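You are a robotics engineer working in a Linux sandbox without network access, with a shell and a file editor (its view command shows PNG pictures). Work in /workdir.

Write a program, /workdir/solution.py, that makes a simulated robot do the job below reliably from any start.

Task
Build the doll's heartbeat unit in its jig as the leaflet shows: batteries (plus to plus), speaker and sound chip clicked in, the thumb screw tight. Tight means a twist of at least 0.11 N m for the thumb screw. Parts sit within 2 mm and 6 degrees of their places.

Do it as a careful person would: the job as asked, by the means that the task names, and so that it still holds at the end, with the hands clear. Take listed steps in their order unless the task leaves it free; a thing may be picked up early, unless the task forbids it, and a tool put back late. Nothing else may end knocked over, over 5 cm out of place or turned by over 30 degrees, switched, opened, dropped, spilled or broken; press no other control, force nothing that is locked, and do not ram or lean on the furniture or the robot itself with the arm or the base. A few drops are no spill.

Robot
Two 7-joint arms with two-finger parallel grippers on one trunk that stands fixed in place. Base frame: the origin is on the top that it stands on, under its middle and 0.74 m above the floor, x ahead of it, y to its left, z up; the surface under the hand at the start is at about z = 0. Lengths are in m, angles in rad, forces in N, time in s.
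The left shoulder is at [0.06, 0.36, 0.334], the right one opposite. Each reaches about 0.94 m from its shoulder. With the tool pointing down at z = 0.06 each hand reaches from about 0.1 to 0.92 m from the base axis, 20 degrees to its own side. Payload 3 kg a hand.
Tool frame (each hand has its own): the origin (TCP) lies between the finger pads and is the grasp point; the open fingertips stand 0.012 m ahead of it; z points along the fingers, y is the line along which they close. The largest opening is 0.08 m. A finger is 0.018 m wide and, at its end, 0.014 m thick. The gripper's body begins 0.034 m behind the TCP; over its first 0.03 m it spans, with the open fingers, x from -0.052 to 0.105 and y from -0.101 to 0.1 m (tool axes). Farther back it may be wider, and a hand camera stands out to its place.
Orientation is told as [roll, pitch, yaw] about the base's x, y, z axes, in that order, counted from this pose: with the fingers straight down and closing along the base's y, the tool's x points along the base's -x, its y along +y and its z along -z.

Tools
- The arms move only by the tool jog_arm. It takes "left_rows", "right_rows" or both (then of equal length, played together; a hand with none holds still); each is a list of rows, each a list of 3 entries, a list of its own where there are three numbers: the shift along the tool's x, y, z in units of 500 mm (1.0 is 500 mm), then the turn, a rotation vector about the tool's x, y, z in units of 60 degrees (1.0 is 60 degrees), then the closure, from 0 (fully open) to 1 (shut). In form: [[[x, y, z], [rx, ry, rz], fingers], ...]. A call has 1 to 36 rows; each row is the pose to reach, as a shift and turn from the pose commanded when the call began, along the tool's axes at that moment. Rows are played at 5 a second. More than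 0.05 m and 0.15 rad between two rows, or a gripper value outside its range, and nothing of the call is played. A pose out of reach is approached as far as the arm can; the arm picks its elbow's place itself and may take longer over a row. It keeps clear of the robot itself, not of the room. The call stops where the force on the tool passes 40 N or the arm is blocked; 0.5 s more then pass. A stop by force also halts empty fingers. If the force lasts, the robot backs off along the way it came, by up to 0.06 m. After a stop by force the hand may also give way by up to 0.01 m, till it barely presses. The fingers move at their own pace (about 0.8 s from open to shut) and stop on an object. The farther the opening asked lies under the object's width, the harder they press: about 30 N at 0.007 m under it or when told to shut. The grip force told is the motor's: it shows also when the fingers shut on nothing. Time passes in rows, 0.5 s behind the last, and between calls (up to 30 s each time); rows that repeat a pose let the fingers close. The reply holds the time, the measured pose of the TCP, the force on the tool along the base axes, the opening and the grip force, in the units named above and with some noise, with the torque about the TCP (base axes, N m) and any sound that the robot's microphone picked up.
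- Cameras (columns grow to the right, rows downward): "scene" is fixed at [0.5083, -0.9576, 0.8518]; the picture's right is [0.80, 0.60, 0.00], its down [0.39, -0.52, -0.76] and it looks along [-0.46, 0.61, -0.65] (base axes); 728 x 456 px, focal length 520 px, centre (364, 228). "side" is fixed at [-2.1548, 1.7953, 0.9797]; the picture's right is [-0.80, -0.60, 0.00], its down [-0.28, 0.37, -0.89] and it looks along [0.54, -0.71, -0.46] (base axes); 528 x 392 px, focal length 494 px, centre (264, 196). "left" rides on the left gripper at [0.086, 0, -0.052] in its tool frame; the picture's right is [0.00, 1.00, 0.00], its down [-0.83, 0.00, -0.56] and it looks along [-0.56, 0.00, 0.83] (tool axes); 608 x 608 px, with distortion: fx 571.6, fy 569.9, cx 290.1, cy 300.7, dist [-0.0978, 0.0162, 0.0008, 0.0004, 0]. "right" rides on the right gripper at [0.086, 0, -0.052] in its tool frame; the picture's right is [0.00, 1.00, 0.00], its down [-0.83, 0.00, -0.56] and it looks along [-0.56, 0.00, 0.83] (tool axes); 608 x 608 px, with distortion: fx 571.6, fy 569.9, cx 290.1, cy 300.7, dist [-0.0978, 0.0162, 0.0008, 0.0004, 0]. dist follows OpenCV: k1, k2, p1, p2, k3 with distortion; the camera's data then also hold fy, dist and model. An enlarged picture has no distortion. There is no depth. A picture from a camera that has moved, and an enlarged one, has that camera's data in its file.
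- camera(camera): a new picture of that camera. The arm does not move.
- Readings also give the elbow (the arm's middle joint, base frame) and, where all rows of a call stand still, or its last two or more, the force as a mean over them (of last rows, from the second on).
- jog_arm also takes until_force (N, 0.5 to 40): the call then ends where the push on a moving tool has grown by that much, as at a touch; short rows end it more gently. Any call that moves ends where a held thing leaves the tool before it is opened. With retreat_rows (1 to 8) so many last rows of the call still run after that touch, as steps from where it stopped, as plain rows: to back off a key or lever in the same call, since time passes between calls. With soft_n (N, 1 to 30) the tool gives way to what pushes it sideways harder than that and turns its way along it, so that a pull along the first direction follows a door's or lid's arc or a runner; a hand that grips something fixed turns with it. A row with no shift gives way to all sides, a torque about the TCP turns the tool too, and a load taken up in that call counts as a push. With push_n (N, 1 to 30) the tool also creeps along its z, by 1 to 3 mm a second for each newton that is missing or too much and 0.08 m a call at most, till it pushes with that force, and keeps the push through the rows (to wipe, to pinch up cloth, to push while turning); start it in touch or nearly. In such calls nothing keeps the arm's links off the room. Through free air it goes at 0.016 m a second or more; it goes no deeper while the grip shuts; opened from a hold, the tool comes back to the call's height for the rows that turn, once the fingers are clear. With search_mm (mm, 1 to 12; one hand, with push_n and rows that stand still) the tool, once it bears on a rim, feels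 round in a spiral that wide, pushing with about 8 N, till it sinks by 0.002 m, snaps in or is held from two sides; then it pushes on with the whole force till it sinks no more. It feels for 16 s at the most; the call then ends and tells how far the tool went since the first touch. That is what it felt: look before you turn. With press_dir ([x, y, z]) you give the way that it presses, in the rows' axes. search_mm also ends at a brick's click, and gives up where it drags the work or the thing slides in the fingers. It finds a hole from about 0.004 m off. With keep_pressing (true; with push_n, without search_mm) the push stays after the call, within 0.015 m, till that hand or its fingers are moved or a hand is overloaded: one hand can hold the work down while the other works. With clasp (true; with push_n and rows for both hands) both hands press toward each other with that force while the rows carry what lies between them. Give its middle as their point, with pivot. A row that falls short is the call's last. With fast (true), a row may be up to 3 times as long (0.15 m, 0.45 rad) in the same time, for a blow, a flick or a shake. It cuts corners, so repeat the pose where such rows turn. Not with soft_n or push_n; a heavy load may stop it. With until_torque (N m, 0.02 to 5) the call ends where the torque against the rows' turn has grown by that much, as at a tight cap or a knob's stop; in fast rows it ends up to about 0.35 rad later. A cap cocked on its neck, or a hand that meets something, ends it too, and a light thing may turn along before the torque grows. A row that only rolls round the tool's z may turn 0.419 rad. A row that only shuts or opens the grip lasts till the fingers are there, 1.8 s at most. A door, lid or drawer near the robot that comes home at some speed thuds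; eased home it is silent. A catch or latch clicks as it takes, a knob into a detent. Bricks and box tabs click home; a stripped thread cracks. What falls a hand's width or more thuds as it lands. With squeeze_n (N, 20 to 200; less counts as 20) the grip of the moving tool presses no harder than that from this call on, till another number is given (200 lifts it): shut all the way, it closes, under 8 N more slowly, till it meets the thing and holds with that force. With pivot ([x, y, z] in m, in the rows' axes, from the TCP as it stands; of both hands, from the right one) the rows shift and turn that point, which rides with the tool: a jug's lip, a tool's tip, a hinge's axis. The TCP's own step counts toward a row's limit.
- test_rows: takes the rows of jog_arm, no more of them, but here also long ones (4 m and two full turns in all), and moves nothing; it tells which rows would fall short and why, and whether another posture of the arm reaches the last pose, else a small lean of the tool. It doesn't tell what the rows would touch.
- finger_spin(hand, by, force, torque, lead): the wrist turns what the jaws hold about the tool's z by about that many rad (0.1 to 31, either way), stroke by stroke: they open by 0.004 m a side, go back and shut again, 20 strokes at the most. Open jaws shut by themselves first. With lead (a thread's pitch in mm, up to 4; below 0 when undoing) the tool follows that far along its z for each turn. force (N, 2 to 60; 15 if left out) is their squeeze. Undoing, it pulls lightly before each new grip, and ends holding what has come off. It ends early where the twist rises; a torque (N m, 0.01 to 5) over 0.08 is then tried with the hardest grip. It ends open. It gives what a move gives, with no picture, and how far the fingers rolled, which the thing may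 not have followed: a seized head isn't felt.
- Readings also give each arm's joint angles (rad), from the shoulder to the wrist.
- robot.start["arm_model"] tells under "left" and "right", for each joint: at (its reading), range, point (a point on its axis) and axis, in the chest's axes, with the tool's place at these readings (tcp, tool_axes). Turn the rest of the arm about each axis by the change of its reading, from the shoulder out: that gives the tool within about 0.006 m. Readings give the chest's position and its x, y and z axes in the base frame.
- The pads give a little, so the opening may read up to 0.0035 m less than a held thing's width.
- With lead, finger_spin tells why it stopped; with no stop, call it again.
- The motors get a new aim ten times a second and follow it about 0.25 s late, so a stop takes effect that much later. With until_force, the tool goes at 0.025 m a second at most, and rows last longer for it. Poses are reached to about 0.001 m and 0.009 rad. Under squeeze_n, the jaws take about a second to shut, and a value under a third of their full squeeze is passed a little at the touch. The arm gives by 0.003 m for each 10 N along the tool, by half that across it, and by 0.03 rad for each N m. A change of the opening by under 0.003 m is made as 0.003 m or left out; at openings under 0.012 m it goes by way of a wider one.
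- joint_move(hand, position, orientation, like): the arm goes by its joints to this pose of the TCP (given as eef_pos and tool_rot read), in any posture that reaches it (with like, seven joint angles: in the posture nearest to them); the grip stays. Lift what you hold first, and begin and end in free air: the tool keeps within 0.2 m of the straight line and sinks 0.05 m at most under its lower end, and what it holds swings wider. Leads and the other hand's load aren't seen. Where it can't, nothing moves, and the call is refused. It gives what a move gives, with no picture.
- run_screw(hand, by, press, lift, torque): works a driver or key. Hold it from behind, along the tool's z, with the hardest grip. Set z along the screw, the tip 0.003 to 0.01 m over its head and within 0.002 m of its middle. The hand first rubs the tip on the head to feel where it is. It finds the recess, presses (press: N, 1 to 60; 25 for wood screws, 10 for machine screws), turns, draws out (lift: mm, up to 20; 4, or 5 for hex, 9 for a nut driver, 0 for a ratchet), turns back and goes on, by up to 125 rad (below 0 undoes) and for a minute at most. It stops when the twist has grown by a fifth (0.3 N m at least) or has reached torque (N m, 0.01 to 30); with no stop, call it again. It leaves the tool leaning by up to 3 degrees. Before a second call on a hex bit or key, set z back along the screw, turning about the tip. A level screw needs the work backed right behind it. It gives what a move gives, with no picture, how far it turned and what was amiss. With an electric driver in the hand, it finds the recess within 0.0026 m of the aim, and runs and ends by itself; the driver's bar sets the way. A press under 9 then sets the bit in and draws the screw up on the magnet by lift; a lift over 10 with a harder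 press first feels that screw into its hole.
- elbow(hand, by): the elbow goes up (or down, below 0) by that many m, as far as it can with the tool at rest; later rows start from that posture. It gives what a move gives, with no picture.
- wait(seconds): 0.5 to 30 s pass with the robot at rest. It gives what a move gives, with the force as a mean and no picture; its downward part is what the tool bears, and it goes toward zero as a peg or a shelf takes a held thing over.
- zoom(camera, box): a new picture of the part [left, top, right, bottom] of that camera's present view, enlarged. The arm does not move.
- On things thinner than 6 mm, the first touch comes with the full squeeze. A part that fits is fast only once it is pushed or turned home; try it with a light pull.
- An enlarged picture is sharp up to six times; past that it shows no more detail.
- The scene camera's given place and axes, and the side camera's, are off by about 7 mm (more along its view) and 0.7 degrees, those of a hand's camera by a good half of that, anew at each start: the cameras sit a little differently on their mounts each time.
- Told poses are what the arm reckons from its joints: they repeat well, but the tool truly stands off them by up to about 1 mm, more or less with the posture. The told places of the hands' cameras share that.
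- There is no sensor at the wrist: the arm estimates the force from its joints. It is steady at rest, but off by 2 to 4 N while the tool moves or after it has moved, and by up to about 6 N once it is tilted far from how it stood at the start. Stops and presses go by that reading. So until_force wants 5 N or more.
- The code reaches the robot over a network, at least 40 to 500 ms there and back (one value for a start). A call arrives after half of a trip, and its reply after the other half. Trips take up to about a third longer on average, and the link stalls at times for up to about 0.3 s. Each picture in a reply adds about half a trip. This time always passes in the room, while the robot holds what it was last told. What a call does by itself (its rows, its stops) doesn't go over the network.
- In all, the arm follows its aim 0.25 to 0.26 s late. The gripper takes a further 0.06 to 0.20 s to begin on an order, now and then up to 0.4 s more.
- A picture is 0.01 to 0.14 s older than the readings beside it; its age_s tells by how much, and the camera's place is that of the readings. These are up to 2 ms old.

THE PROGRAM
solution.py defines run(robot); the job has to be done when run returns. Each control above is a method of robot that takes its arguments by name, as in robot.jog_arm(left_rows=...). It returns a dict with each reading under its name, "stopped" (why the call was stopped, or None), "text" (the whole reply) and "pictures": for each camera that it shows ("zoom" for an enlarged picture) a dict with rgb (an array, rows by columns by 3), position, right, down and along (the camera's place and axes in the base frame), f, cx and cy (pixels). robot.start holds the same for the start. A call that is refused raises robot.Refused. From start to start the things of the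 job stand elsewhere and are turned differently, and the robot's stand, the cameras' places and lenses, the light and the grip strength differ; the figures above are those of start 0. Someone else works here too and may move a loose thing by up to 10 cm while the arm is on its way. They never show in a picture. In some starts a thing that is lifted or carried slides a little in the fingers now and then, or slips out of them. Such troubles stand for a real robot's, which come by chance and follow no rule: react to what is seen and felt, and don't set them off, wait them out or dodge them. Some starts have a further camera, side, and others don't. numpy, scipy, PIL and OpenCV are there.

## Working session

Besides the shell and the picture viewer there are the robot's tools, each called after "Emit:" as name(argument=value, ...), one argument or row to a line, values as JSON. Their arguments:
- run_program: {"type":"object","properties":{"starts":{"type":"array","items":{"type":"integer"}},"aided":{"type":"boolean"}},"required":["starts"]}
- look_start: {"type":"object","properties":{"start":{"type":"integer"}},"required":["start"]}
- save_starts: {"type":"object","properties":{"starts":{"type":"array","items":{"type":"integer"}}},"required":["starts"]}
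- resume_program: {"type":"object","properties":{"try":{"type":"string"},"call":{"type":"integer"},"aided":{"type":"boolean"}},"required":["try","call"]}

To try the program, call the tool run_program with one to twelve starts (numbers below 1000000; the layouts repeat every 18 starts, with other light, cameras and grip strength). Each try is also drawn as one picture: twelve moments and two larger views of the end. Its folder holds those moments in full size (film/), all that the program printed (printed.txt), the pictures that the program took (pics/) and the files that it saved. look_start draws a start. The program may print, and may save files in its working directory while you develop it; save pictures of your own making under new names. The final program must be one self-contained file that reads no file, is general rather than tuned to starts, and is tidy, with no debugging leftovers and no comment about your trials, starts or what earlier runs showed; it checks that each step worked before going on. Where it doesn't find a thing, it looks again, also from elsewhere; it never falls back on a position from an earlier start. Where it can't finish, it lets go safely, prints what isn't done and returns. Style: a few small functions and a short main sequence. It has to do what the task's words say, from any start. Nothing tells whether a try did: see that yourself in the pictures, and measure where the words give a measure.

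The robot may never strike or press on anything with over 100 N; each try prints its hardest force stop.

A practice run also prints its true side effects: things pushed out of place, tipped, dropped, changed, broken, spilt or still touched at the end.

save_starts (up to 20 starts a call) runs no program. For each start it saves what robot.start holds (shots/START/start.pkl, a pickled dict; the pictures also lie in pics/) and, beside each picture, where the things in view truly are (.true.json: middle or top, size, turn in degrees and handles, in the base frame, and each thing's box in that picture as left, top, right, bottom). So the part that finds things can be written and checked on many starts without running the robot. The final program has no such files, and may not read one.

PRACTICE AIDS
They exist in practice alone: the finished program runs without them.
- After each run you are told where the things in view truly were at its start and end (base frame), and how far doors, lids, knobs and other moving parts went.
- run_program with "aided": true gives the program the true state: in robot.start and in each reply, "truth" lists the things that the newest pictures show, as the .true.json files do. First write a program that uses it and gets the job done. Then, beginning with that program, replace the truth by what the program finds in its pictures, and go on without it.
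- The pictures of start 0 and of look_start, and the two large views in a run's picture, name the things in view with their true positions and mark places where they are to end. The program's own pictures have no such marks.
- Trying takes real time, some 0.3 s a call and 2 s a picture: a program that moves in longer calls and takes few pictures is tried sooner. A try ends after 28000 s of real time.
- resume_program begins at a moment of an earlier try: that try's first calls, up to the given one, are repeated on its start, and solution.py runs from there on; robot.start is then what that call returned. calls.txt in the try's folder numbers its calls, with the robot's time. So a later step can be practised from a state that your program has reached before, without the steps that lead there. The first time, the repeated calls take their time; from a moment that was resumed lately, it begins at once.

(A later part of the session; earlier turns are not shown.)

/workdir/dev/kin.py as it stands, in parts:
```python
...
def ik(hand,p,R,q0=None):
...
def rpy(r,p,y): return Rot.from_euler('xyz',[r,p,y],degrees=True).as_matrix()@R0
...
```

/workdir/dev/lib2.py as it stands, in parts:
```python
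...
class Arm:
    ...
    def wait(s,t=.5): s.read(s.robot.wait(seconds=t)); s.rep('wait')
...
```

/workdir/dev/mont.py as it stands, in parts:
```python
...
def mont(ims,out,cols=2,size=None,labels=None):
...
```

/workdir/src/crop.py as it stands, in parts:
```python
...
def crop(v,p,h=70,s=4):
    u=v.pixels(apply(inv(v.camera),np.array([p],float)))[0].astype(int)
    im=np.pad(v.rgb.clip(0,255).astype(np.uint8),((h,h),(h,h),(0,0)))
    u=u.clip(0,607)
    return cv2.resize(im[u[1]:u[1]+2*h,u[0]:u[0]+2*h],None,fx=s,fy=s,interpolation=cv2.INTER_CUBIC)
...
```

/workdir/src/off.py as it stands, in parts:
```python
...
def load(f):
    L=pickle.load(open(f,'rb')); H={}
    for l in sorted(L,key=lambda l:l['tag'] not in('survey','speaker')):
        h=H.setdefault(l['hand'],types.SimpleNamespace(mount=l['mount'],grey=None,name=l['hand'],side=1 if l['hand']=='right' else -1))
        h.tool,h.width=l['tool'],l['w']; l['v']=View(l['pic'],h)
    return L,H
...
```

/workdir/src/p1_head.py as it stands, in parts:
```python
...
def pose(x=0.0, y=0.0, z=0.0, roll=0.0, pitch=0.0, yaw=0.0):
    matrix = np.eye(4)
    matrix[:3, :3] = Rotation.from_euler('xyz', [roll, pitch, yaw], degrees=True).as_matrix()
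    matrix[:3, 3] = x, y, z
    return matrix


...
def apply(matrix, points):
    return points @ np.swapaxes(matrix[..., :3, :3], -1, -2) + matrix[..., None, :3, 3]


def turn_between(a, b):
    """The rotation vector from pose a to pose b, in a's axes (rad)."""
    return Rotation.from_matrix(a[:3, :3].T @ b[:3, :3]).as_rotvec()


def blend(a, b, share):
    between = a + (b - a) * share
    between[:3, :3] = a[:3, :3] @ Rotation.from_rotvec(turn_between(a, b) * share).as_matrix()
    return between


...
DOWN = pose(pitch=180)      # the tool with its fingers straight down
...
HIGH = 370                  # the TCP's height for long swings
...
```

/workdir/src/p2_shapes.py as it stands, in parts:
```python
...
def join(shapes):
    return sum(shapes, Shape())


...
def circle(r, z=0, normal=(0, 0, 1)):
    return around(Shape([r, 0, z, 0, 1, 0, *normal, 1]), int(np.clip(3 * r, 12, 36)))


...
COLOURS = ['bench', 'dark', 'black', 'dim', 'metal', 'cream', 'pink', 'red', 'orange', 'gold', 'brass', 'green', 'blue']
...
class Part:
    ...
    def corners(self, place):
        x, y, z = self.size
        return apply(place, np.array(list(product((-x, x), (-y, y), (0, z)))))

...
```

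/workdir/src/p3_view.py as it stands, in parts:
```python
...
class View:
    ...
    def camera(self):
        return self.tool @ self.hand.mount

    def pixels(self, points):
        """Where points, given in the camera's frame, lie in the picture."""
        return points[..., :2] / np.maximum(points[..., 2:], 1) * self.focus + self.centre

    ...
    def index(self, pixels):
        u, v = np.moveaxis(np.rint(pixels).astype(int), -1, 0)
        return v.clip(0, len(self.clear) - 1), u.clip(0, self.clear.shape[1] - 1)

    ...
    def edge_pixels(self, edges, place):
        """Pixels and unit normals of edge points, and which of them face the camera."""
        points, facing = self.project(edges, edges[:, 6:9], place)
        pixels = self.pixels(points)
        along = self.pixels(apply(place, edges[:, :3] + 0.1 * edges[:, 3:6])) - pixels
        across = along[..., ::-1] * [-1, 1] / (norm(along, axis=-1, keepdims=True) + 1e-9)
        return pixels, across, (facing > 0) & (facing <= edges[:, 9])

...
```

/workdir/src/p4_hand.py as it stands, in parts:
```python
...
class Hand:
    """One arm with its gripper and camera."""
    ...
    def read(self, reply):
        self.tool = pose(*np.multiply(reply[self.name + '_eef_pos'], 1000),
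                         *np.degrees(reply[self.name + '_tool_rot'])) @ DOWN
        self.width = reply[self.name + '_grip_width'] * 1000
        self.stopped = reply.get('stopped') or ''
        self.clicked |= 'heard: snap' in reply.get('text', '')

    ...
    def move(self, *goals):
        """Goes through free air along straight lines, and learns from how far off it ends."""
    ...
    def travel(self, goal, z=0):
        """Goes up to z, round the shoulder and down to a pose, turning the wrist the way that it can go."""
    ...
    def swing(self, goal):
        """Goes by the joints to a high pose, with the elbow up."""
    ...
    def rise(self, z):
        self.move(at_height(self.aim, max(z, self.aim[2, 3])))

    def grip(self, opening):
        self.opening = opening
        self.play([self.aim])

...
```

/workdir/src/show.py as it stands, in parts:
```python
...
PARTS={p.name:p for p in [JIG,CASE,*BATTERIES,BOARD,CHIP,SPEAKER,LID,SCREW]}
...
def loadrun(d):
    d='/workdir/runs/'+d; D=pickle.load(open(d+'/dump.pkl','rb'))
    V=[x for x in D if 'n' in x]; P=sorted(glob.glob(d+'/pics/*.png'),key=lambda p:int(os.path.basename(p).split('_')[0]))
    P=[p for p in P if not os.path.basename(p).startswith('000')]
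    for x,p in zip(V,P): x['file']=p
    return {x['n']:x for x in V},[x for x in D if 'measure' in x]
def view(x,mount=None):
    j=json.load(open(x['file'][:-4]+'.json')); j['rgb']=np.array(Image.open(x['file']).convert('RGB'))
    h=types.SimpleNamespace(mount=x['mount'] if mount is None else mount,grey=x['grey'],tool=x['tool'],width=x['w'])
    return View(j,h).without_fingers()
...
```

```bash
cd /workdir; sed -n '/ 477 216/,/ 517 238/p;/ 944 411/,/ 979 429/p;/^1270 525/,/^1311 547/p' runs/027_start0/out.txt | sed 's/np.float64//g; s/  */ /g' | cut -c1-190; cat src/show.py src/crop.py
```

```text
 477 216 tell_lie sound chip@90 [280.8 100.3 0.7 1.9 0.4 15.2] L 0.90 0.82 (281 99 0-12 y16 t90)
 477 216 choose ---- sound chip [280.8 100.3 0.7 1.9 0.4 15.2] [ 0. -13. 13.8 0. -0. 90. ]
 482 218 measure sound chip@90 [277.9 99.7 -3.7 -0.3 -0.1 15.5] d[-2.9 0.2 -4.4 -0.3 -0.1 0.3] L 0.88 (281 99 0-12 y16 t90)
 487 220 measure sound chip@90 [280.7 100. 0.6 0.4 -0.6 16.3] d[ 2.8 -0.5 4.3 0.7 -0.6 0.8] L 0.88 0.69 (281 99 0-12 y16 t90)
 490 222 probe -0.1 () at [284.2 87.9 14.3 -0.1 0. 106.1] e[0. 0.4]
 492 223 close_on w 17.0 [0.4 0. 0. 0. 0. 0. ]
 504 230 measure sound chip [389.8 9.8 225.5 -44.6 -0.1 -0. ] d[ 0.3 2.6 -1.2 0.6 -0. -0.1] L 0.92 0.75 (390 15 222-240 y0 t46)
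 507 232 probe 0.2 () at [390. 22.6 239.1 0.5 -44.9 -90.5] e[ 0.3 -0.2]
 508 233 close_on w 21.1 [0.4 0. 0.4 0. 0. 0. ]
 517 238 HEARD heard: thud
 944 411 tell_lie thumb screw@50 [153.7 -73.4 1.4 3.8 0. -22.3] L 0.62 0.69 (151 -76 -8-22 y148 t50)
 944 411 choose ---- thumb screw [153.7 -73.4 1.4 3.8 0. -22.3] [ 0. 7.5 19.5 0. -0. -90. ]
 950 413 measure thumb screw@50 [151.3 -70.9 -6.8 3.7 0.3 -25.9] d[-3.1 0.8 -8.3 -0. 0. -3.7] L 0.59 (151 -76 -8-22 y148 t50)
 954 415 measure thumb screw@50 [153.7 -74.2 -1.3 5.5 0.4 -26.9] d[ 3.5 -1.5 5.6 1.7 0. -1. ] L 0.43 0.55 (151 -76 -8-22 y148 t50)
 958 417 probe 0.3 () at [ 156.4 -69. 19.2 -0.2 5.5 -116.9] e[-0.3 0.1]
 960 418 close_on w 20.0 [-0.3 0. 0.4 0. 0. 0. ]
 973 425 measure thumb screw [389. -25.1 237.2 -66.8 0.1 179.8] d[-1. 0.5 -0.8 1.6 -0. -0. ] L 0.51 0.54 (388 -15 219-249 y9 t114)
 977 427 probe 0.1 () at [388.8 -28.2 238.8 -0.4 -66.7 90.3] e[-0.2 -0. ]
 979 429 TROUBLE in close_on the fingers missed the thumb screw (390 -15 219-248 y23 t115)
1270 525 tell_lie thumb screw@50 [339.3 103.6 1.4 -0.9 -0. -35.8] L 0.73 0.71 (338 102 -8-22 y121 t50)
1270 525 choose ---- thumb screw [339.3 103.6 1.4 -0.9 -0. -35.8] [ 0. 7.5 19.5 0. -0. -90. ]
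1274 527 measure thumb screw@50 [340.9 103.1 2.1 -0.1 0. -39.8] d[ 1.6 0.5 0.7 -0.1 0. -4. ] L 0.77 (338 102 -8-22 y121 t50)
1278 529 measure thumb screw@50 [339.7 103.7 0.6 -0.4 -0. -41.1] d[-1.3 -0.2 -1.5 -0.2 0. -1.3] L 0.75 0.58 (338 102 -8-22 y121 t50)
1282 531 probe -0.0 () at [ 344.4 109.8 20.1 -0. -0.2 -130.9] e[-0.3 0.2]
1283 532 close_on w 18.5 [-0.2 0. 0.1 0. 0. 0. ]
1297 539 measure thumb screw [389.5 23.3 236.2 -65.6 -0.1 0.2] d[ 0.5 1.3 0.3 0.5 -0.1 -0. ] L 0.84 0.66 (390 15 218-247 y-151 t114)
1301 541 probe -0.5 () at [389.2 25.9 237.4 0.7 -65.5 -90.6] e[-0.4 -0.5]
1302 542 close_on w 8.5 [ 0.1 0. -0.2 0. 0. 0. ]
1311 547 HEARD heard: thud
from off import *
import json
from PIL import Image
PARTS={p.name:p for p in [JIG,CASE,*BATTERIES,BOARD,CHIP,SPEAKER,LID,SCREW]}
PARTS.update({w.name+'@%.0f'%abs(numbers(w.lie)[3]):w for ws in TOPPLED.values() for w in ws})
def loadrun(d):
    d='/workdir/runs/'+d; D=pickle.load(open(d+'/dump.pkl','rb'))
    V=[x for x in D if 'n' in x]; P=sorted(glob.glob(d+'/pics/*.png'),key=lambda p:int(os.path.basename(p).split('_')[0]))
    P=[p for p in P if not os.path.basename(p).startswith('000')]
    for x,p in zip(V,P): x['file']=p
    return {x['n']:x for x in V},[x for x in D if 'measure' in x]
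def view(x,mount=None):
    j=json.load(open(x['file'][:-4]+'.json')); j['rgb']=np.array(Image.open(x['file']).convert('RGB'))
    h=types.SimpleNamespace(mount=x['mount'] if mount is None else mount,grey=x['grey'],tool=x['tool'],width=x['w'])
    return View(j,h).without_fingers()
if __name__=='__main__':
    ims=[]
    for a in sys.argv[1:]:
        if 'start' in a: V,M=loadrun(a); continue
        n=min(V,key=lambda k:abs(k-int(a))); a=str(n); v=view(V[n]); im=None
        for m in M:
            if n in m['views'] and m['found'] is not None: im=draw(v,PARTS[m['measure']].shape,m['found'],im)
        if im is None: im=v.rgb.clip(0,255).astype(np.uint8)
        cv2.putText(im,a,(5,25),0,.8,(255,255,0),2); ims.append(cv2.resize(im,(430,430),interpolation=cv2.INTER_AREA))
    mont(ims,'/tmp/a.png',min(3,len(ims)) if len(ims)!=4 else 2)
from show import *
# crop.py RUN n x y z [half_px] ... crops round a base point
def crop(v,p,h=70,s=4):
    u=v.pixels(apply(inv(v.camera),np.array([p],float)))[0].astype(int)
    im=np.pad(v.rgb.clip(0,255).astype(np.uint8),((h,h),(h,h),(0,0)))
    u=u.clip(0,607)
    return cv2.resize(im[u[1]:u[1]+2*h,u[0]:u[0]+2*h],None,fx=s,fy=s,interpolation=cv2.INTER_CUBIC)
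if __name__=='__main__':
    ims=[];h=100
    for a in sys.argv[1:]:
        if 'start' in a: V,M=loadrun(a); continue
        if ',' in a: p=[float(x) for x in a.split(',')]; continue
        if a[0]=='h': h=int(a[1:]); continue
        n=min(V,key=lambda k:abs(k-int(a))); a=str(n); im=crop(view(V[n]),p,h,200/h); cv2.putText(im,a,(5,25),0,.8,(255,255,0),2); ims.append(im)
    mont(ims,'/tmp/a.png',min(3,len(ims)) if len(ims)!=4 else 2)
```

```bash
cd /workdir/runs/027_start0; ls; sed -n '232,241p;541,549p' calls.txt | cut -c1-330
```

```text
calls.txt
dump.pkl
film
film.png
out.txt
pics
printed.txt
solution.py
232 507.3 s jog_arm
233 508.4 s jog_arm
234 509.7 s jog_arm
235 511.2 s jog_arm
236 512.6 s jog_arm
237 515.7 s joint_move
238 517.2 s joint_move
239 518.3 s jog_arm
240 519.5 s jog_arm
241 521.2 s jog_arm
541 1300.9 s jog_arm
542 1302.2 s jog_arm
543 1303.3 s jog_arm
544 1304.8 s jog_arm
545 1306.3 s jog_arm
546 1309.6 s joint_move
547 1311.2 s joint_move
548 1312.7 s jog_arm
549 1313.9 s jog_arm
```

```bash
cd /workdir
cat > src/e4.py <<'E'

def run(robot):
    L, R = Hand.__new__(Hand), Hand.__new__(Hand)
    for h, n, s in (L, 'left', -1), (R, 'right', 1):
        h.robot, h.name, h.side, h.clicked, h.grey = robot, n, s, False, None
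        h.shoulder = np.array([60.0, -360.0 * s]); h.rest = pose(300, -680 * s, HIGH, yaw=-30 * s) @ DOWN
        h.read(robot.start); h.aim = h.tool.copy(); h.opening = 0
    def show(tag):
        r = robot.camera(camera='left')
        print(tag, r['time'], 'w', r['left_grip_width'], r['left_grip_force'], r['right_grip_width'], 'F', r['left_contact_force'], r['left_eef_pos'], r['left_joint angles'],
              [(np.round(t['centre'], 4).tolist(), round(t['tilt']), round(t['yaw'])) for t in r['truth'] if 'chip' in t['name']])
    show('gripped')
    R.grip(R.width + 14); show('released')
    R.move(R.aim @ pose(z=-100)); show('back')
    R.rise(HIGH); R.swing(R.rest); show('rest')
    try: L.swing(pose(330, -80, HIGH, yaw=-90) @ DOWN)
    except Trouble: print(L.stopped)
    show('swung')
E
cd src; cat p1_head.py p2_shapes.py p3_view.py p4_hand.py e4.py > ../solution.py
```

```text
(no output)
```

Emit:
resume_program(
  try="027_start0",
  call=233,
  aided=true,
)

```text
start 0: the program crashed; ended at 509 s after 1 calls; force stops 0; side effects: hb chip is still touched; picture: runs/028_start0/film.png
truly, at the start (base frame, m): heartbeat case middle [0.322, 0.143, 0.014], turned -84.0 degrees; circuit board middle [0.33, -0.216, 0.018], turned -89.0 degrees; heartbeat lid middle [0.123, 0.014, 0.014], turned -109.0 degrees; battery middle [0.318, -0.305, 0.013], turned -90.0 degrees; battery middle [0.362, -0.305, 0.013], turned -90.0 degrees; speaker middle [0.187, -0.175, 0.007], turned -63.0 degrees; sound chip middle [0.2, -0.004, 0.019], turned -90.0 degrees; thumb screw middle [0.2, -0.037, 0.015], turned -90.0 degrees; leaflet middle [0.559, -0.155, 0.133], turned -91.0 degrees; hollow doll leg middle [0.309, 0.312, 0.016], turned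 -90.0 degrees
truly, at the end (base frame, m): heartbeat case middle [0.29, -0.06, 0.022], turned -90.0 degrees; circuit board middle [0.291, -0.095, 0.022], turned -90.0 degrees; heartbeat lid middle [0.123, 0.014, 0.014], turned -109.0 degrees; battery middle [0.303, -0.027, 0.019], turned -90.0 degrees; battery middle [0.278, -0.027, 0.019], turned -91.0 degrees; speaker middle [0.187, -0.175, 0.007], turned -63.0 degrees; sound chip middle [0.39, 0.015, 0.231], turned -90.0 degrees; thumb screw middle [0.2, -0.037, 0.015], turned -90.0 degrees; leaflet middle [0.559, -0.155, 0.133], turned -91.0 degrees; hollow doll leg middle [0.309, 0.312, 0.016], turned -90.0 degrees; hollow doll head middle [0.31, 0.395, 0.031], turned -90.0 degrees
Traceback (most recent call last):
  File "solution.py", line 660, in run
    show('gripped')
    ~~~~^^^^^^^^^^^
  File "solution.py", line 658, in show
    print(tag, r['time'], 'w', r['left_grip_width'], r['left_grip_force'], r['right_grip_width'], 'F', r['left_contact_force'], r['left_eef_pos'], r['left_joint angles'],
               ~^^^^^^^^
KeyError: 'time'
```

```bash
cd /workdir/src; sed -i "s/r = robot.camera(camera='left')/t = robot.camera(camera='left')['truth']; r = robot.wait(seconds=0.5)/; s/for t in r\['truth'\] if/for t in t if/" e4.py; cat p1_head.py p2_shapes.py p3_view.py p4_hand.py e4.py > ../solution.py
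```

```text
(no output)
```

Emit:
resume_program(
  try="027_start0",
  call=233,
  aided=true,
)

```text
start 0: the program ran to its end; ended at 526 s after 15 calls; force stops 0; side effects: hb chip is still touched; picture: runs/029_start0/film.png
truly, at the start (base frame, m): heartbeat case middle [0.322, 0.143, 0.014], turned -84.0 degrees; circuit board middle [0.33, -0.216, 0.018], turned -89.0 degrees; heartbeat lid middle [0.123, 0.014, 0.014], turned -109.0 degrees; battery middle [0.318, -0.305, 0.013], turned -90.0 degrees; battery middle [0.362, -0.305, 0.013], turned -90.0 degrees; speaker middle [0.187, -0.175, 0.007], turned -63.0 degrees; sound chip middle [0.2, -0.004, 0.019], turned -90.0 degrees; thumb screw middle [0.2, -0.037, 0.015], turned -90.0 degrees; leaflet middle [0.559, -0.155, 0.133], turned -91.0 degrees; hollow doll leg middle [0.309, 0.312, 0.016], turned -90.0 degrees
truly, at the end (base frame, m): heartbeat case middle [0.29, -0.06, 0.022], turned -90.0 degrees; circuit board middle [0.291, -0.095, 0.022], turned -90.0 degrees; heartbeat lid middle [0.123, 0.014, 0.014], turned -109.0 degrees; battery middle [0.303, -0.027, 0.019], turned -90.0 degrees; battery middle [0.278, -0.027, 0.019], turned -91.0 degrees; speaker middle [0.187, -0.175, 0.007], turned -63.0 degrees; sound chip middle [0.33, -0.079, 0.357], turned -90.0 degrees; thumb screw middle [0.2, -0.037, 0.015], turned -90.0 degrees; leaflet middle [0.559, -0.155, 0.133], turned -91.0 degrees
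gripped 510.0 w 0.0211 30.2 0.0166 F [1.2, 1.8, 0.1] [0.3899, 0.0228, 0.2389] [0.049, -0.215, 0.651, 2.621, 1.473, 0.686, -2.072] [([0.39, 0.015, 0.231], 46, -90)]
released 512.6 w 0.0211 30.3 0.0307 F [1.8, 2.2, -0.7] [0.3899, 0.0228, 0.239] [0.049, -0.215, 0.651, 2.621, 1.475, 0.684, -2.073] [([0.39, 0.015, 0.231], 46, -90)]
back 515.7 w 0.0211 30.2 0.0307 F [1.3, 0.6, -1.3] [0.39, 0.0229, 0.239] [0.049, -0.215, 0.651, 2.621, 1.475, 0.684, -2.073] [([0.39, 0.015, 0.231], 46, -90)]
rest 521.6 w 0.0211 29.5 0.0307 F [1.4, 0.4, -0.8] [0.3899, 0.0228, 0.239] [0.049, -0.215, 0.651, 2.621, 1.475, 0.684, -2.073] [([0.39, 0.015, 0.231], 46, -90)]
swung 526.2 w 0.0211 30.4 0.0307 F [-0.5, 1.3, -1.0] [0.3304, -0.0799, 0.3698] [0.974, -0.12, 0.044, 2.11, 0.005, 1.152, -0.553] [([0.33, -0.079, 0.357], 2, -90)]
```

View /workdir/start0/pics/000_scene.png

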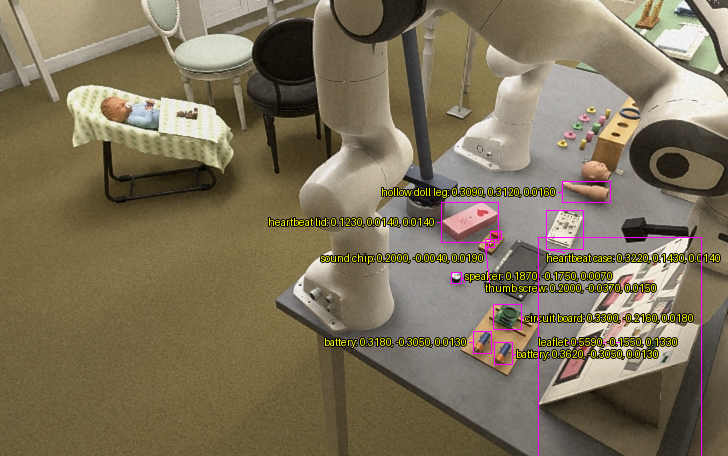

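View /workdir/start0/pics/000_side.png

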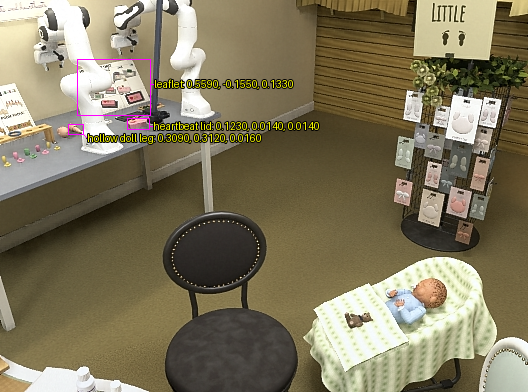

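```bash
cd /workdir; cat dev/kin.py | head -40; python - <<'E'
import pickle,glob
s=pickle.load(open('shots/0/start.pkl','rb'))
m=s['arm_model']['right']; print({k:(v if k!='joints' else '') for k,v in m.items()} if isinstance(m,dict) else '')
for j in m.get('joints',[]): print(j)
E
grep -h 'find speaker' runs/023*/out.txt | cut -c1-70
```

```text
import numpy as np, pickle
from scipy.spatial.transform import Rotation as Rot
from scipy.optimize import least_squares
st=pickle.load(open('/workdir/shots/0/start.pkl','rb'))
R0=np.diag([-1.,1,-1])
def fk(hand,q):
    m=st['arm_model'][hand]
    R=np.eye(3);t=np.zeros(3);pts=[]
    for a,p,ax,qq in zip(m['at'],m['point'],m['axis'],q):
        p=np.array(p);ax=np.array(ax);ax=ax/np.linalg.norm(ax)
        pts.append(R@p+t+[0,0,.334])
        Ri=Rot.from_rotvec(ax*(qq-a)).as_matrix()
        t=R@(p-Ri@p)+t;R=R@Ri
    return R@np.array(m['tcp'])+t+[0,0,.334], R@np.array(m['tool_axes']).T,pts
def ik(hand,p,R,q0=None):
    m=st['arm_model'][hand];rg=np.array(m['range'])
    if q0 is None:
        s=1 if hand=='right' else -1
        az=np.arctan2(p[1]+s*.36,p[0]-.06)*s
        q0=np.array([az,0.2,0,2.5,0,1.5,-0.5])
    def f(q):
        a,b,_=fk(hand,q)
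        return np.r_[(a-p)*10,Rot.from_matrix(b@R.T).as_rotvec(),q[2]*0.003]
    r=least_squares(f,np.clip(q0,rg[:,0]+1e-3,rg[:,1]-1e-3),bounds=(rg[:,0],rg[:,1]))
    return r.x,np.linalg.norm(r.fun[:6])
def rpy(r,p,y): return Rot.from_euler('xyz',[r,p,y],degrees=True).as_matrix()@R0
if __name__=='__main__':
    np.set_printoptions(precision=2,suppress=True)
    for n,p in dict(spk=(.187,-.175,.015),spk2=(.222,-.195,.015),spk3=(.15,-.2,.015),bat=(.318,-.305,.02),batup=(.318,-.305,.12),jig=(.3,-.03,.02),lid=(.108,.061,.02),lid2=(.146,.136,.02),case=(.41,.13,.02),chip=(.2,-.004,.02)).items():
        for h,y in (('right',90),('left',-90)):
            q,e=ik(h,np.array(p),rpy(0,0,y));print(n,h,q,round(e,4))
{'at': [0.05376, -0.06632, 0.05061, 2.16543, 0.00297, 1.04126, 0.10245], 'range': [[-2.86234, 2.86234], [-1.72788, 1.72788], [-2.86234, 2.86234], [0.10472, 3.03687], [-2.86234, 2.86234], [-0.57596, 3.12414], [-3.64774, 2.07694]], 'point': [[0.06, -0.36, 0.0], [0.06, -0.36, 0.0], [0.0391, -0.3611, 0.3153], [0.1209, -0.3525, 0.3208], [0.4922, -0.3141, 0.1984], [0.4922, -0.3141, 0.1984], [0.5798, -0.3052, 0.0915]], 'axis': [[0.0, 0.0, 1.0], [-0.0537, 0.9986, 0.0], [-0.0662, -0.0036, 0.9978], [-0.104, 0.9946, -0.0034], [0.8591, 0.0882, -0.5042], [-0.1026, 0.9947, -0.0009], [0.0011, -0.0007, -1.0]], 'slides': [False, False, False, False, False, False, False], 'tcp': [0.5799, -0.3052, -0.0085], 'tool_axes': [[-1.0, -0.0003, -0.0011], [-0.0003, 1.0, -0.0007], [0.0011, -0.0007, -1.0]]}
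 378 156 find speaker [ 189.3 -144.5 -2.2 0.  0.  0. ] (189 -144 0-14 
 406 193 find speaker [ 240.4 -183. -0.5 0.  0.  0. ] (241 -184 0-14 y
 451 216 find speaker [ 169.6 -114.7 -0.9 0.  0.  0. ] (170 -115 0-14 
 367 156 find speaker [133.9 -63.3 -0.1 0. 0. 0. ] (133 -64 0-14 y33 t
 350 155 find speaker [ 220.7 -198.4 -0.6 0.  0.  0. ] (220 -199 0-14 
 348 155 find speaker [ 188.6 -146.  0.5 0.  0.  0. ] (190 -145 0-14 y
 319 156 find speaker [ 207.1 -112.6 -1.1 0.  0.  0. ] (207 -113 0-14 
 442 194 find speaker [191.6 -88.8 -1.6 0. 0. 0. ] (192 -89 0-14 y8 t0
 437 216 find speaker [ 183.1 -111.4 0.6 0.  0.  0. ] (183 -112 0-14 y
 707 323 find speaker [215.9 -83.1 -1.4 0. 0. 0. ] (215 -83 0-14 y5 t0
 756 346 find speaker [ 167.2 -107.2 -0.8 0.  0.  0. ] (166 -107 0-14 
 411 194 find speaker [144.1 -85.6 -1.1 0. 0. 0. ] (143 -87 0-14 y-30 
```

```bash
cd /workdir; cat > src/e5.py <<'E'

import re
def run(robot):
    R, L = Hand(robot, 'right'), Hand(robot, 'left')
    R.rise(HIGH); L.rise(HIGH)
    for rest in (300, -680), (330, -800), (100, -900):
        R.swing(pose(*rest, HIGH, yaw=-30) @ DOWN)
        L.swing(pose(330, -80, HIGH, yaw=-90) @ DOWN)
        L.travel(pose(300, -120, 130, yaw=-90) @ DOWN)
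        print('rest', rest, robot.wait(seconds=.5)['right_joint angles'])
        for x, y in (150, -180), (190, -200), (220, -200), (190, -240), (220, -255), (260, -255), (220, -300), (260, -300), (260, -360), (300, -360):
            s = ''
            for yaw in -225, -180, -135, -90, -45, 0:
                path = [pose(x, y, z, yaw=yaw) @ DOWN for z in (105, 20)]
                path = [blend(L.aim, path[0], .5)] + path
                rows = [[((inv(L.aim) @ p)[:3, 3] / 500).tolist(), (turn_between(L.aim, p) * 3 / np.pi).tolist(), 0.5] for p in path]
                t = robot.test_rows(left_rows=rows)['text']
                f = re.findall(r'row (\d+): ([^;]*); short by ([\d.]+)', t)
                s += ' %-12s' % (','.join('%s%s%.0f' % (a, 'M' if 'meet' in b else 'x', float(c) * 1e3) for a, b, c in f) or '.')
            print((x, y), round(np.hypot(x - 60, y + 360)), s)
        L.rise(HIGH)
    print(t[:400])
E
cd src; cat p1_head.py p2_shapes.py p3_view.py p4_hand.py e5.py > ../solution.py
```

```text
(no output)
```

Emit:
run_program(
  starts=[13],
  aided=true,
)

```text
start 13: the program ran to its end; ended at 84 s after 197 calls; force stops 0; side effects: none; picture: runs/030_start13/film.png
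truly, at the start (base frame, m): heartbeat case middle [0.387, 0.136, 0.014], turned -59.0 degrees; circuit board middle [0.344, -0.222, 0.018], turned -88.0 degrees; heartbeat lid middle [0.222, 0.161, 0.014], turned -124.0 degrees; battery middle [0.318, -0.305, 0.013], turned -90.0 degrees; battery middle [0.362, -0.305, 0.013], turned -90.0 degrees; speaker middle [0.22, -0.199, 0.007], turned -74.0 degrees; sound chip middle [0.2, -0.004, 0.019], turned -90.0 degrees; thumb screw middle [0.2, -0.037, 0.015], turned -90.0 degrees; leaflet middle [0.569, -0.18, 0.133], turned -94.0 degrees; hollow doll leg middle [0.309, 0.312, 0.016], turned -90.0 degrees; hollow doll head middle [0.31, 0.395, 0.031], turned -90.0 degrees
truly, at the end (base frame, m): heartbeat case middle [0.387, 0.136, 0.014], turned -59.0 degrees; circuit board middle [0.344, -0.222, 0.018], turned -88.0 degrees; heartbeat lid middle [0.222, 0.161, 0.014], turned -124.0 degrees; battery middle [0.318, -0.305, 0.013], turned -90.0 degrees; battery middle [0.362, -0.305, 0.013], turned -90.0 degrees; speaker middle [0.22, -0.199, 0.007], turned -74.0 degrees; sound chip middle [0.2, -0.004, 0.019], turned -90.0 degrees; thumb screw middle [0.2, -0.037, 0.015], turned -90.0 degrees; leaflet middle [0.569, -0.18, 0.133], turned -94.0 degrees
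    .            .            .            .           
(220, -300) 171  2M29         2M40         2M33         2M37         2M44         2M33        
(260, -300) 209  .            .            .            .            .            3M64        
(260, -360) 200  2M31         2M31         2M31         2M31         2M41         2M41        
(300, -360) 240  .            .            .            2M9          2M10         2M10        
rest (330, -800) [-0.956, -0.122, -0.061, 2.112, -0.007, 1.148, -0.492]
(150, -180) 201  2M4          .            .            .            3M64         .           
(190, -200) 206  .            .            .            .            3M70         .           
(220, -200) 226  .            .            .            .            .            .           
(190, -240) 177  2M23         2M16         2M17         2M18         2M29         2M17        
(220, -255) 191  2M10         2M3          2M3          2M4          2M15         2M6         
(260, -255) 226  .            .            .            .            .            .           
(220, -300) 171  2M31         2M31         2M40         2M47         2M54         2M33        
(260, -300) 209  .            .            .            .            .            3M64        
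(260, -360) 200  2M31         2M31         2M31         2M31         2M31         2M31        
(300, -360) 240  .            2M10         2M10         2M10         2M10         2M10        
rest (100, -900) [-1.41, -0.045, -0.084, 2.025, -0.003, 1.161, -0.97]
(150, -180) 201  3M85         .            .            .            3M75         .           
(190, -200) 206  .            .            .            .            3M77         .           
(220, -200) 226  .            .            .            .            .            .           
(190, -240) 177  2M23         .            .            .            2M29         .           
(220, -255) 191  2M10         .            .            .            2M15         .           
(260, -255) 226  .            .            .            .            .            .           
(220, -300) 171  2M24         2M24         2M23         2M31         2M43         2M24        
(260, -300) 209  .            .            .            .            .            3M62        
(260, -360) 200  2M15         2M20         2M21         2M21         2M21         2M19        
(300, -360) 240  .            .            .            .            .            .           
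every row is in reach
```

```bash
cd /workdir; head -12 runs/030_start13/printed.txt; python - <<'E'
import sys; sys.path.insert(0,'dev')
from kin import *
np.set_printoptions(precision=2,suppress=True)
# own-hand reach near the shoulder, vertical and leaning toward the shoulder
for d in (.16,.2,.24,.27):
    o=[]
    for z in (.02,.045,.1):
        for lean in (0,15,30):
            q,e=ik('right',np.array([.06+d,-.36,z]),rpy(0,lean,0)@np.eye(3))
            o.append('%d/%d:%.0f'%(z*1e3,lean,e*100))
    print(d,o)
E
```

```text
rest (300, -680) [-0.942, -0.485, 0.012, 2.459, 0.007, 1.164, -0.41]
(150, -180) 201  3M85         .            .            .            3M42         .           
(190, -200) 206  .            .            .            .            3M74         .           
(220, -200) 226  .            .            .            .            .            .           
(190, -240) 177  2M23         2M19         2M18         2M19         2M27         2M19        
(220, -255) 191  2M10         .            .            2M4          2M15         2M7         
(260, -255) 226  .            .            .            .            .            .           
(220, -300) 171  2M29         2M40         2M33         2M37         2M44         2M33        
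(260, -300) 209  .            .            .            .            .            3M64        
(260, -360) 200  2M31         2M31         2M31         2M31         2M41         2M41        
(300, -360) 240  .            .            .            2M9          2M10         2M10        
rest (330, -800) [-0.956, -0.122, -0.061, 2.112, -0.007, 1.148, -0.492]
0.16 ['20/0:0', '20/15:5', '20/30:0', '45/0:35', '45/15:12', '45/30:0', '100/0:40', '100/15:16', '100/30:0']
0.2 ['20/0:0', '20/15:0', '20/30:0', '45/0:0', '45/15:0', '45/30:0', '100/0:24', '100/15:0', '100/30:0']
0.24 ['20/0:0', '20/15:0', '20/30:0', '45/0:0', '45/15:0', '45/30:0', '100/0:7', '100/15:0', '100/30:0']
0.27 ['20/0:0', '20/15:0', '20/30:0', '45/0:0', '45/15:0', '45/30:0', '100/0:0', '100/15:0', '100/30:0']
```

```bash
cd /workdir; ls shots | tr '\n' ' '; python - <<'E'
import glob,cv2,numpy as np
ims=[]
for s in (1,2,4,5,7,9,11,15,17):
    f=glob.glob(f'shots/{s}/pics/*side*.png') or glob.glob(f'shots/{s}/pics/*scene*.png')
    if f: ims.append(cv2.resize(cv2.imread(f[0]),(440,300)))
while len(ims)%3: ims.append(ims[0]*0)
cv2.imwrite('/tmp/a.png',np.vstack([np.hstack(ims[i:i+3]) for i in range(0,len(ims),3)]))
E
```

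```text
0 1 10 11 12 13 14 15 16 17 2 3 4 5 6 7 8 9 
```

View /tmp/a.png

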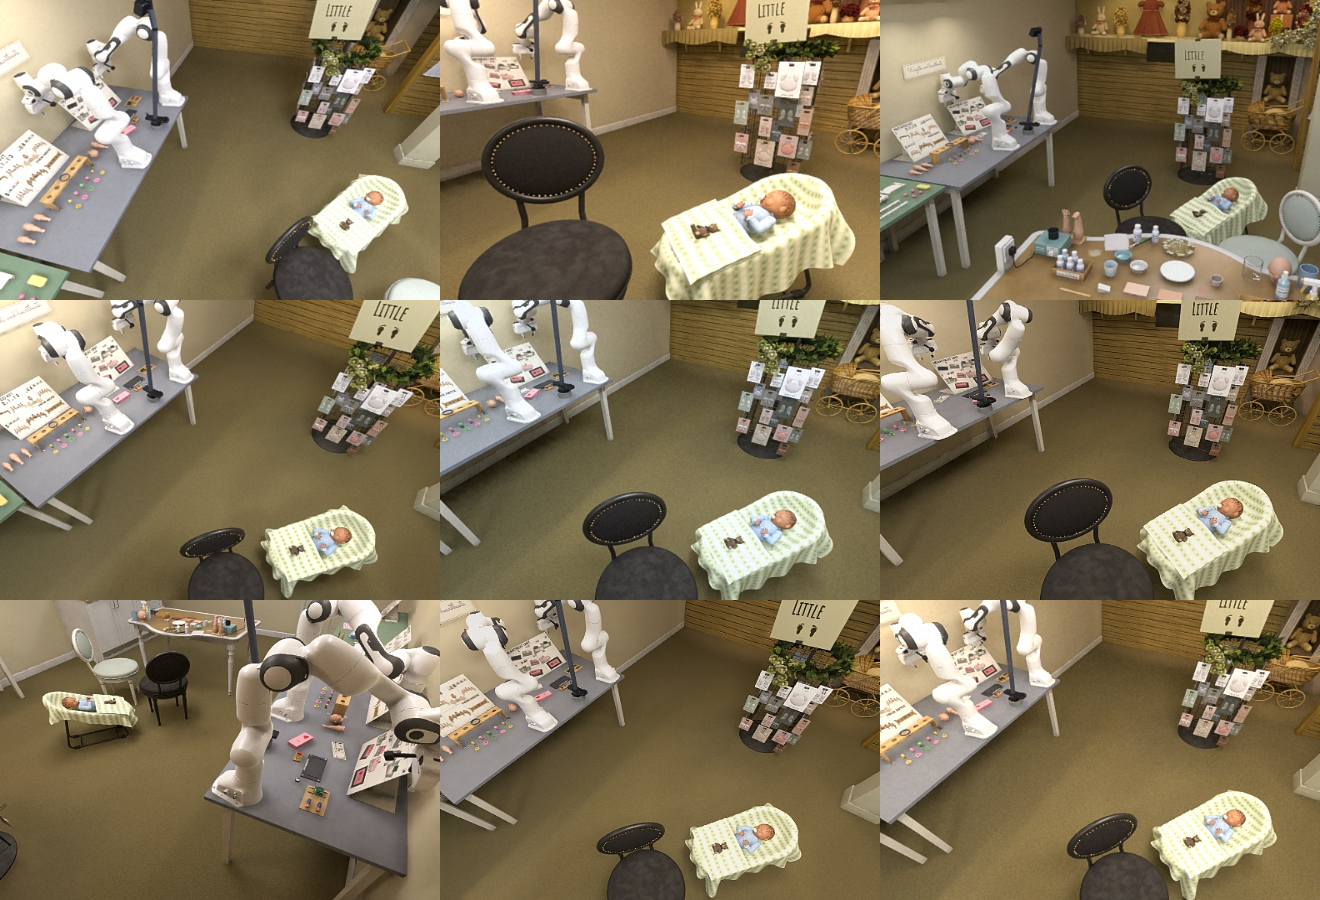

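```bash
cd /workdir/src; cat > crop2.py <<'E'
from crop import *
# crop2.py RUN half n... : crops round the measured pose with overlay
V,M=loadrun(sys.argv[1]); h=int(sys.argv[2]); ims=[]
for a in sys.argv[3:]:
    n=min(V,key=lambda k:abs(k-int(a))); v=view(V[n]); m=[m for m in M if n in m['views']]
    if not m:
        ims.append(cv2.resize(v.rgb.clip(0,255).astype(np.uint8),(400,400))); continue
    m=m[-1]; P=PARTS[m['measure']]; c=P.corners(m['found']).mean(0); im=crop(v,c,h,200/h)
    u=v.pixels(apply(inv(v.camera),c[None]))[0].astype(int).clip(0,607)
    px,_,sh=v.edge_pixels(P.shape.edges,inv(v.camera)@m['found'])
    for p in px[sh]: cv2.circle(im,tuple(np.int32((p-u+h+.5)*200/h)),1,(0,255,0),-1)
    cv2.putText(im,'%d %s'%(n,m['measure'][-9:]),(5,25),0,.7,(255,255,0),2); ims.append(im)
mont(ims,'/tmp/a.png',min(3,len(ims)) if len(ims)!=4 else 2)
E
OMP_NUM_THREADS=1 python crop2.py 027_start0 100 409 411 413 415 425 455 457 493 529
```

```text
(no output)
```

View /tmp/a.png

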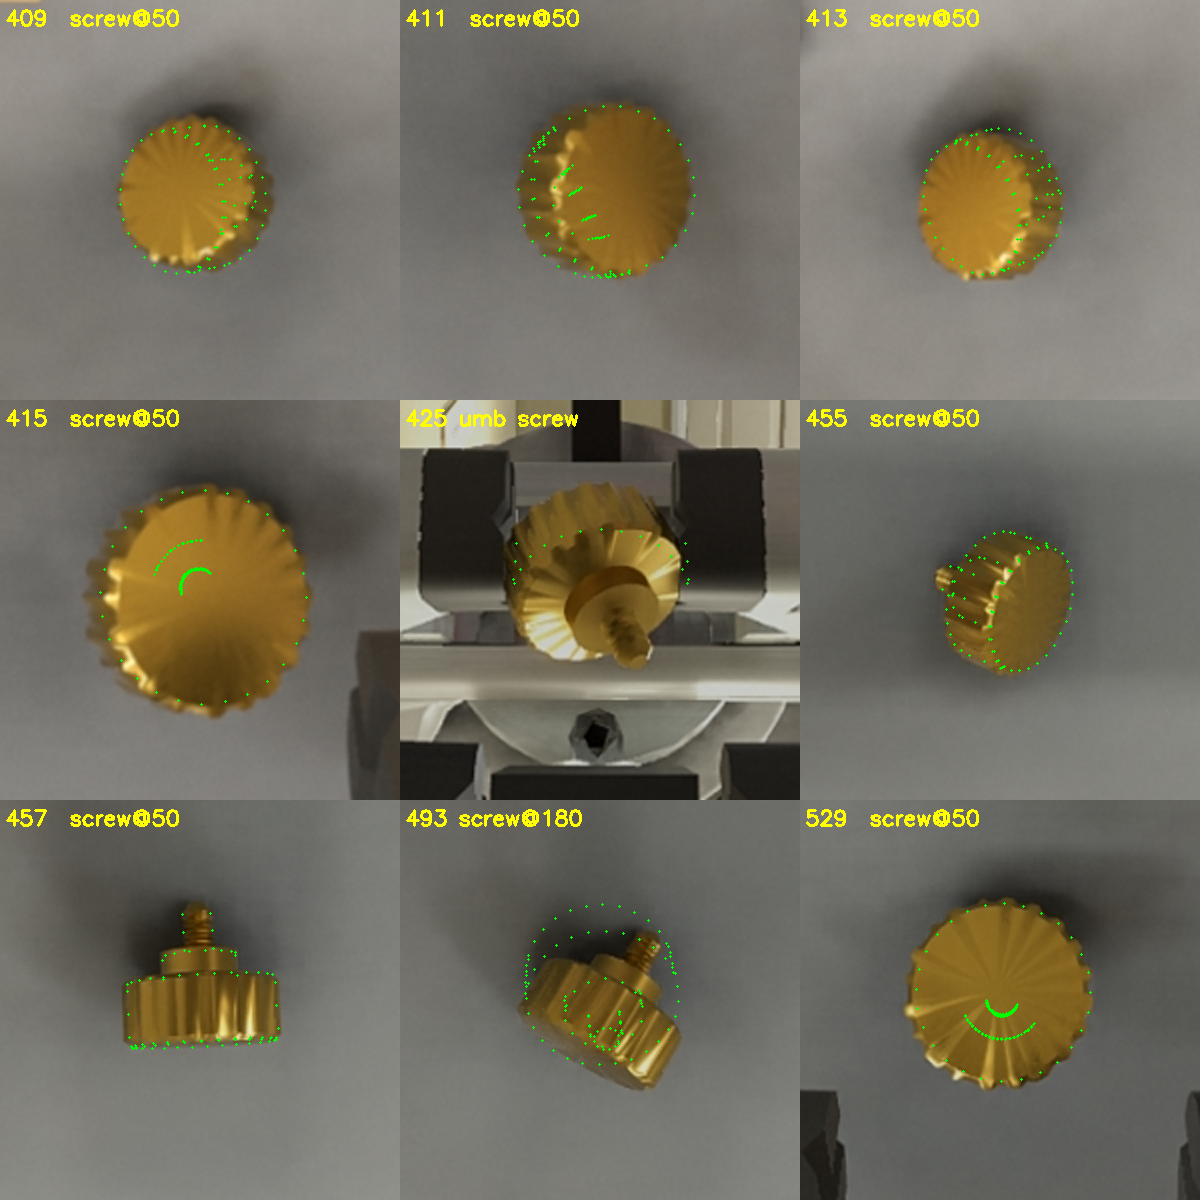

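```bash
cd /workdir/src; cat > t12.py <<'E'
from crop import *
ims=[]
for run,n,p,h in (('027_start0',425,(389,-15,235),130),('027_start0',493,(338,173,8),90),('027_start14',395,(231,-34,10),40),('027_start14',397,(231,-34,10),40),('027_start10',363,(202,-74,10),110),('027_start10',365,(202,-74,10),110),('027_start10',403,(390,0,230),130),('027_start10',393,(283,104,10),100)):
    V,M=loadrun(run); n=min(V,key=lambda k:abs(k-n)); v=view(V[n]); a=crop(v,p,h,110/h)
    v.rgb=np.dstack([v.colours[COLOURS.index('brass')],v.colours[COLOURS.index('gold')],v.clear==0])*255.
    ims+=[a,crop(v,p,h,110/h)]
mont(ims,'/tmp/a.png',4)
E
OMP_NUM_THREADS=1 python t12.py
```

```text
(no output)
```

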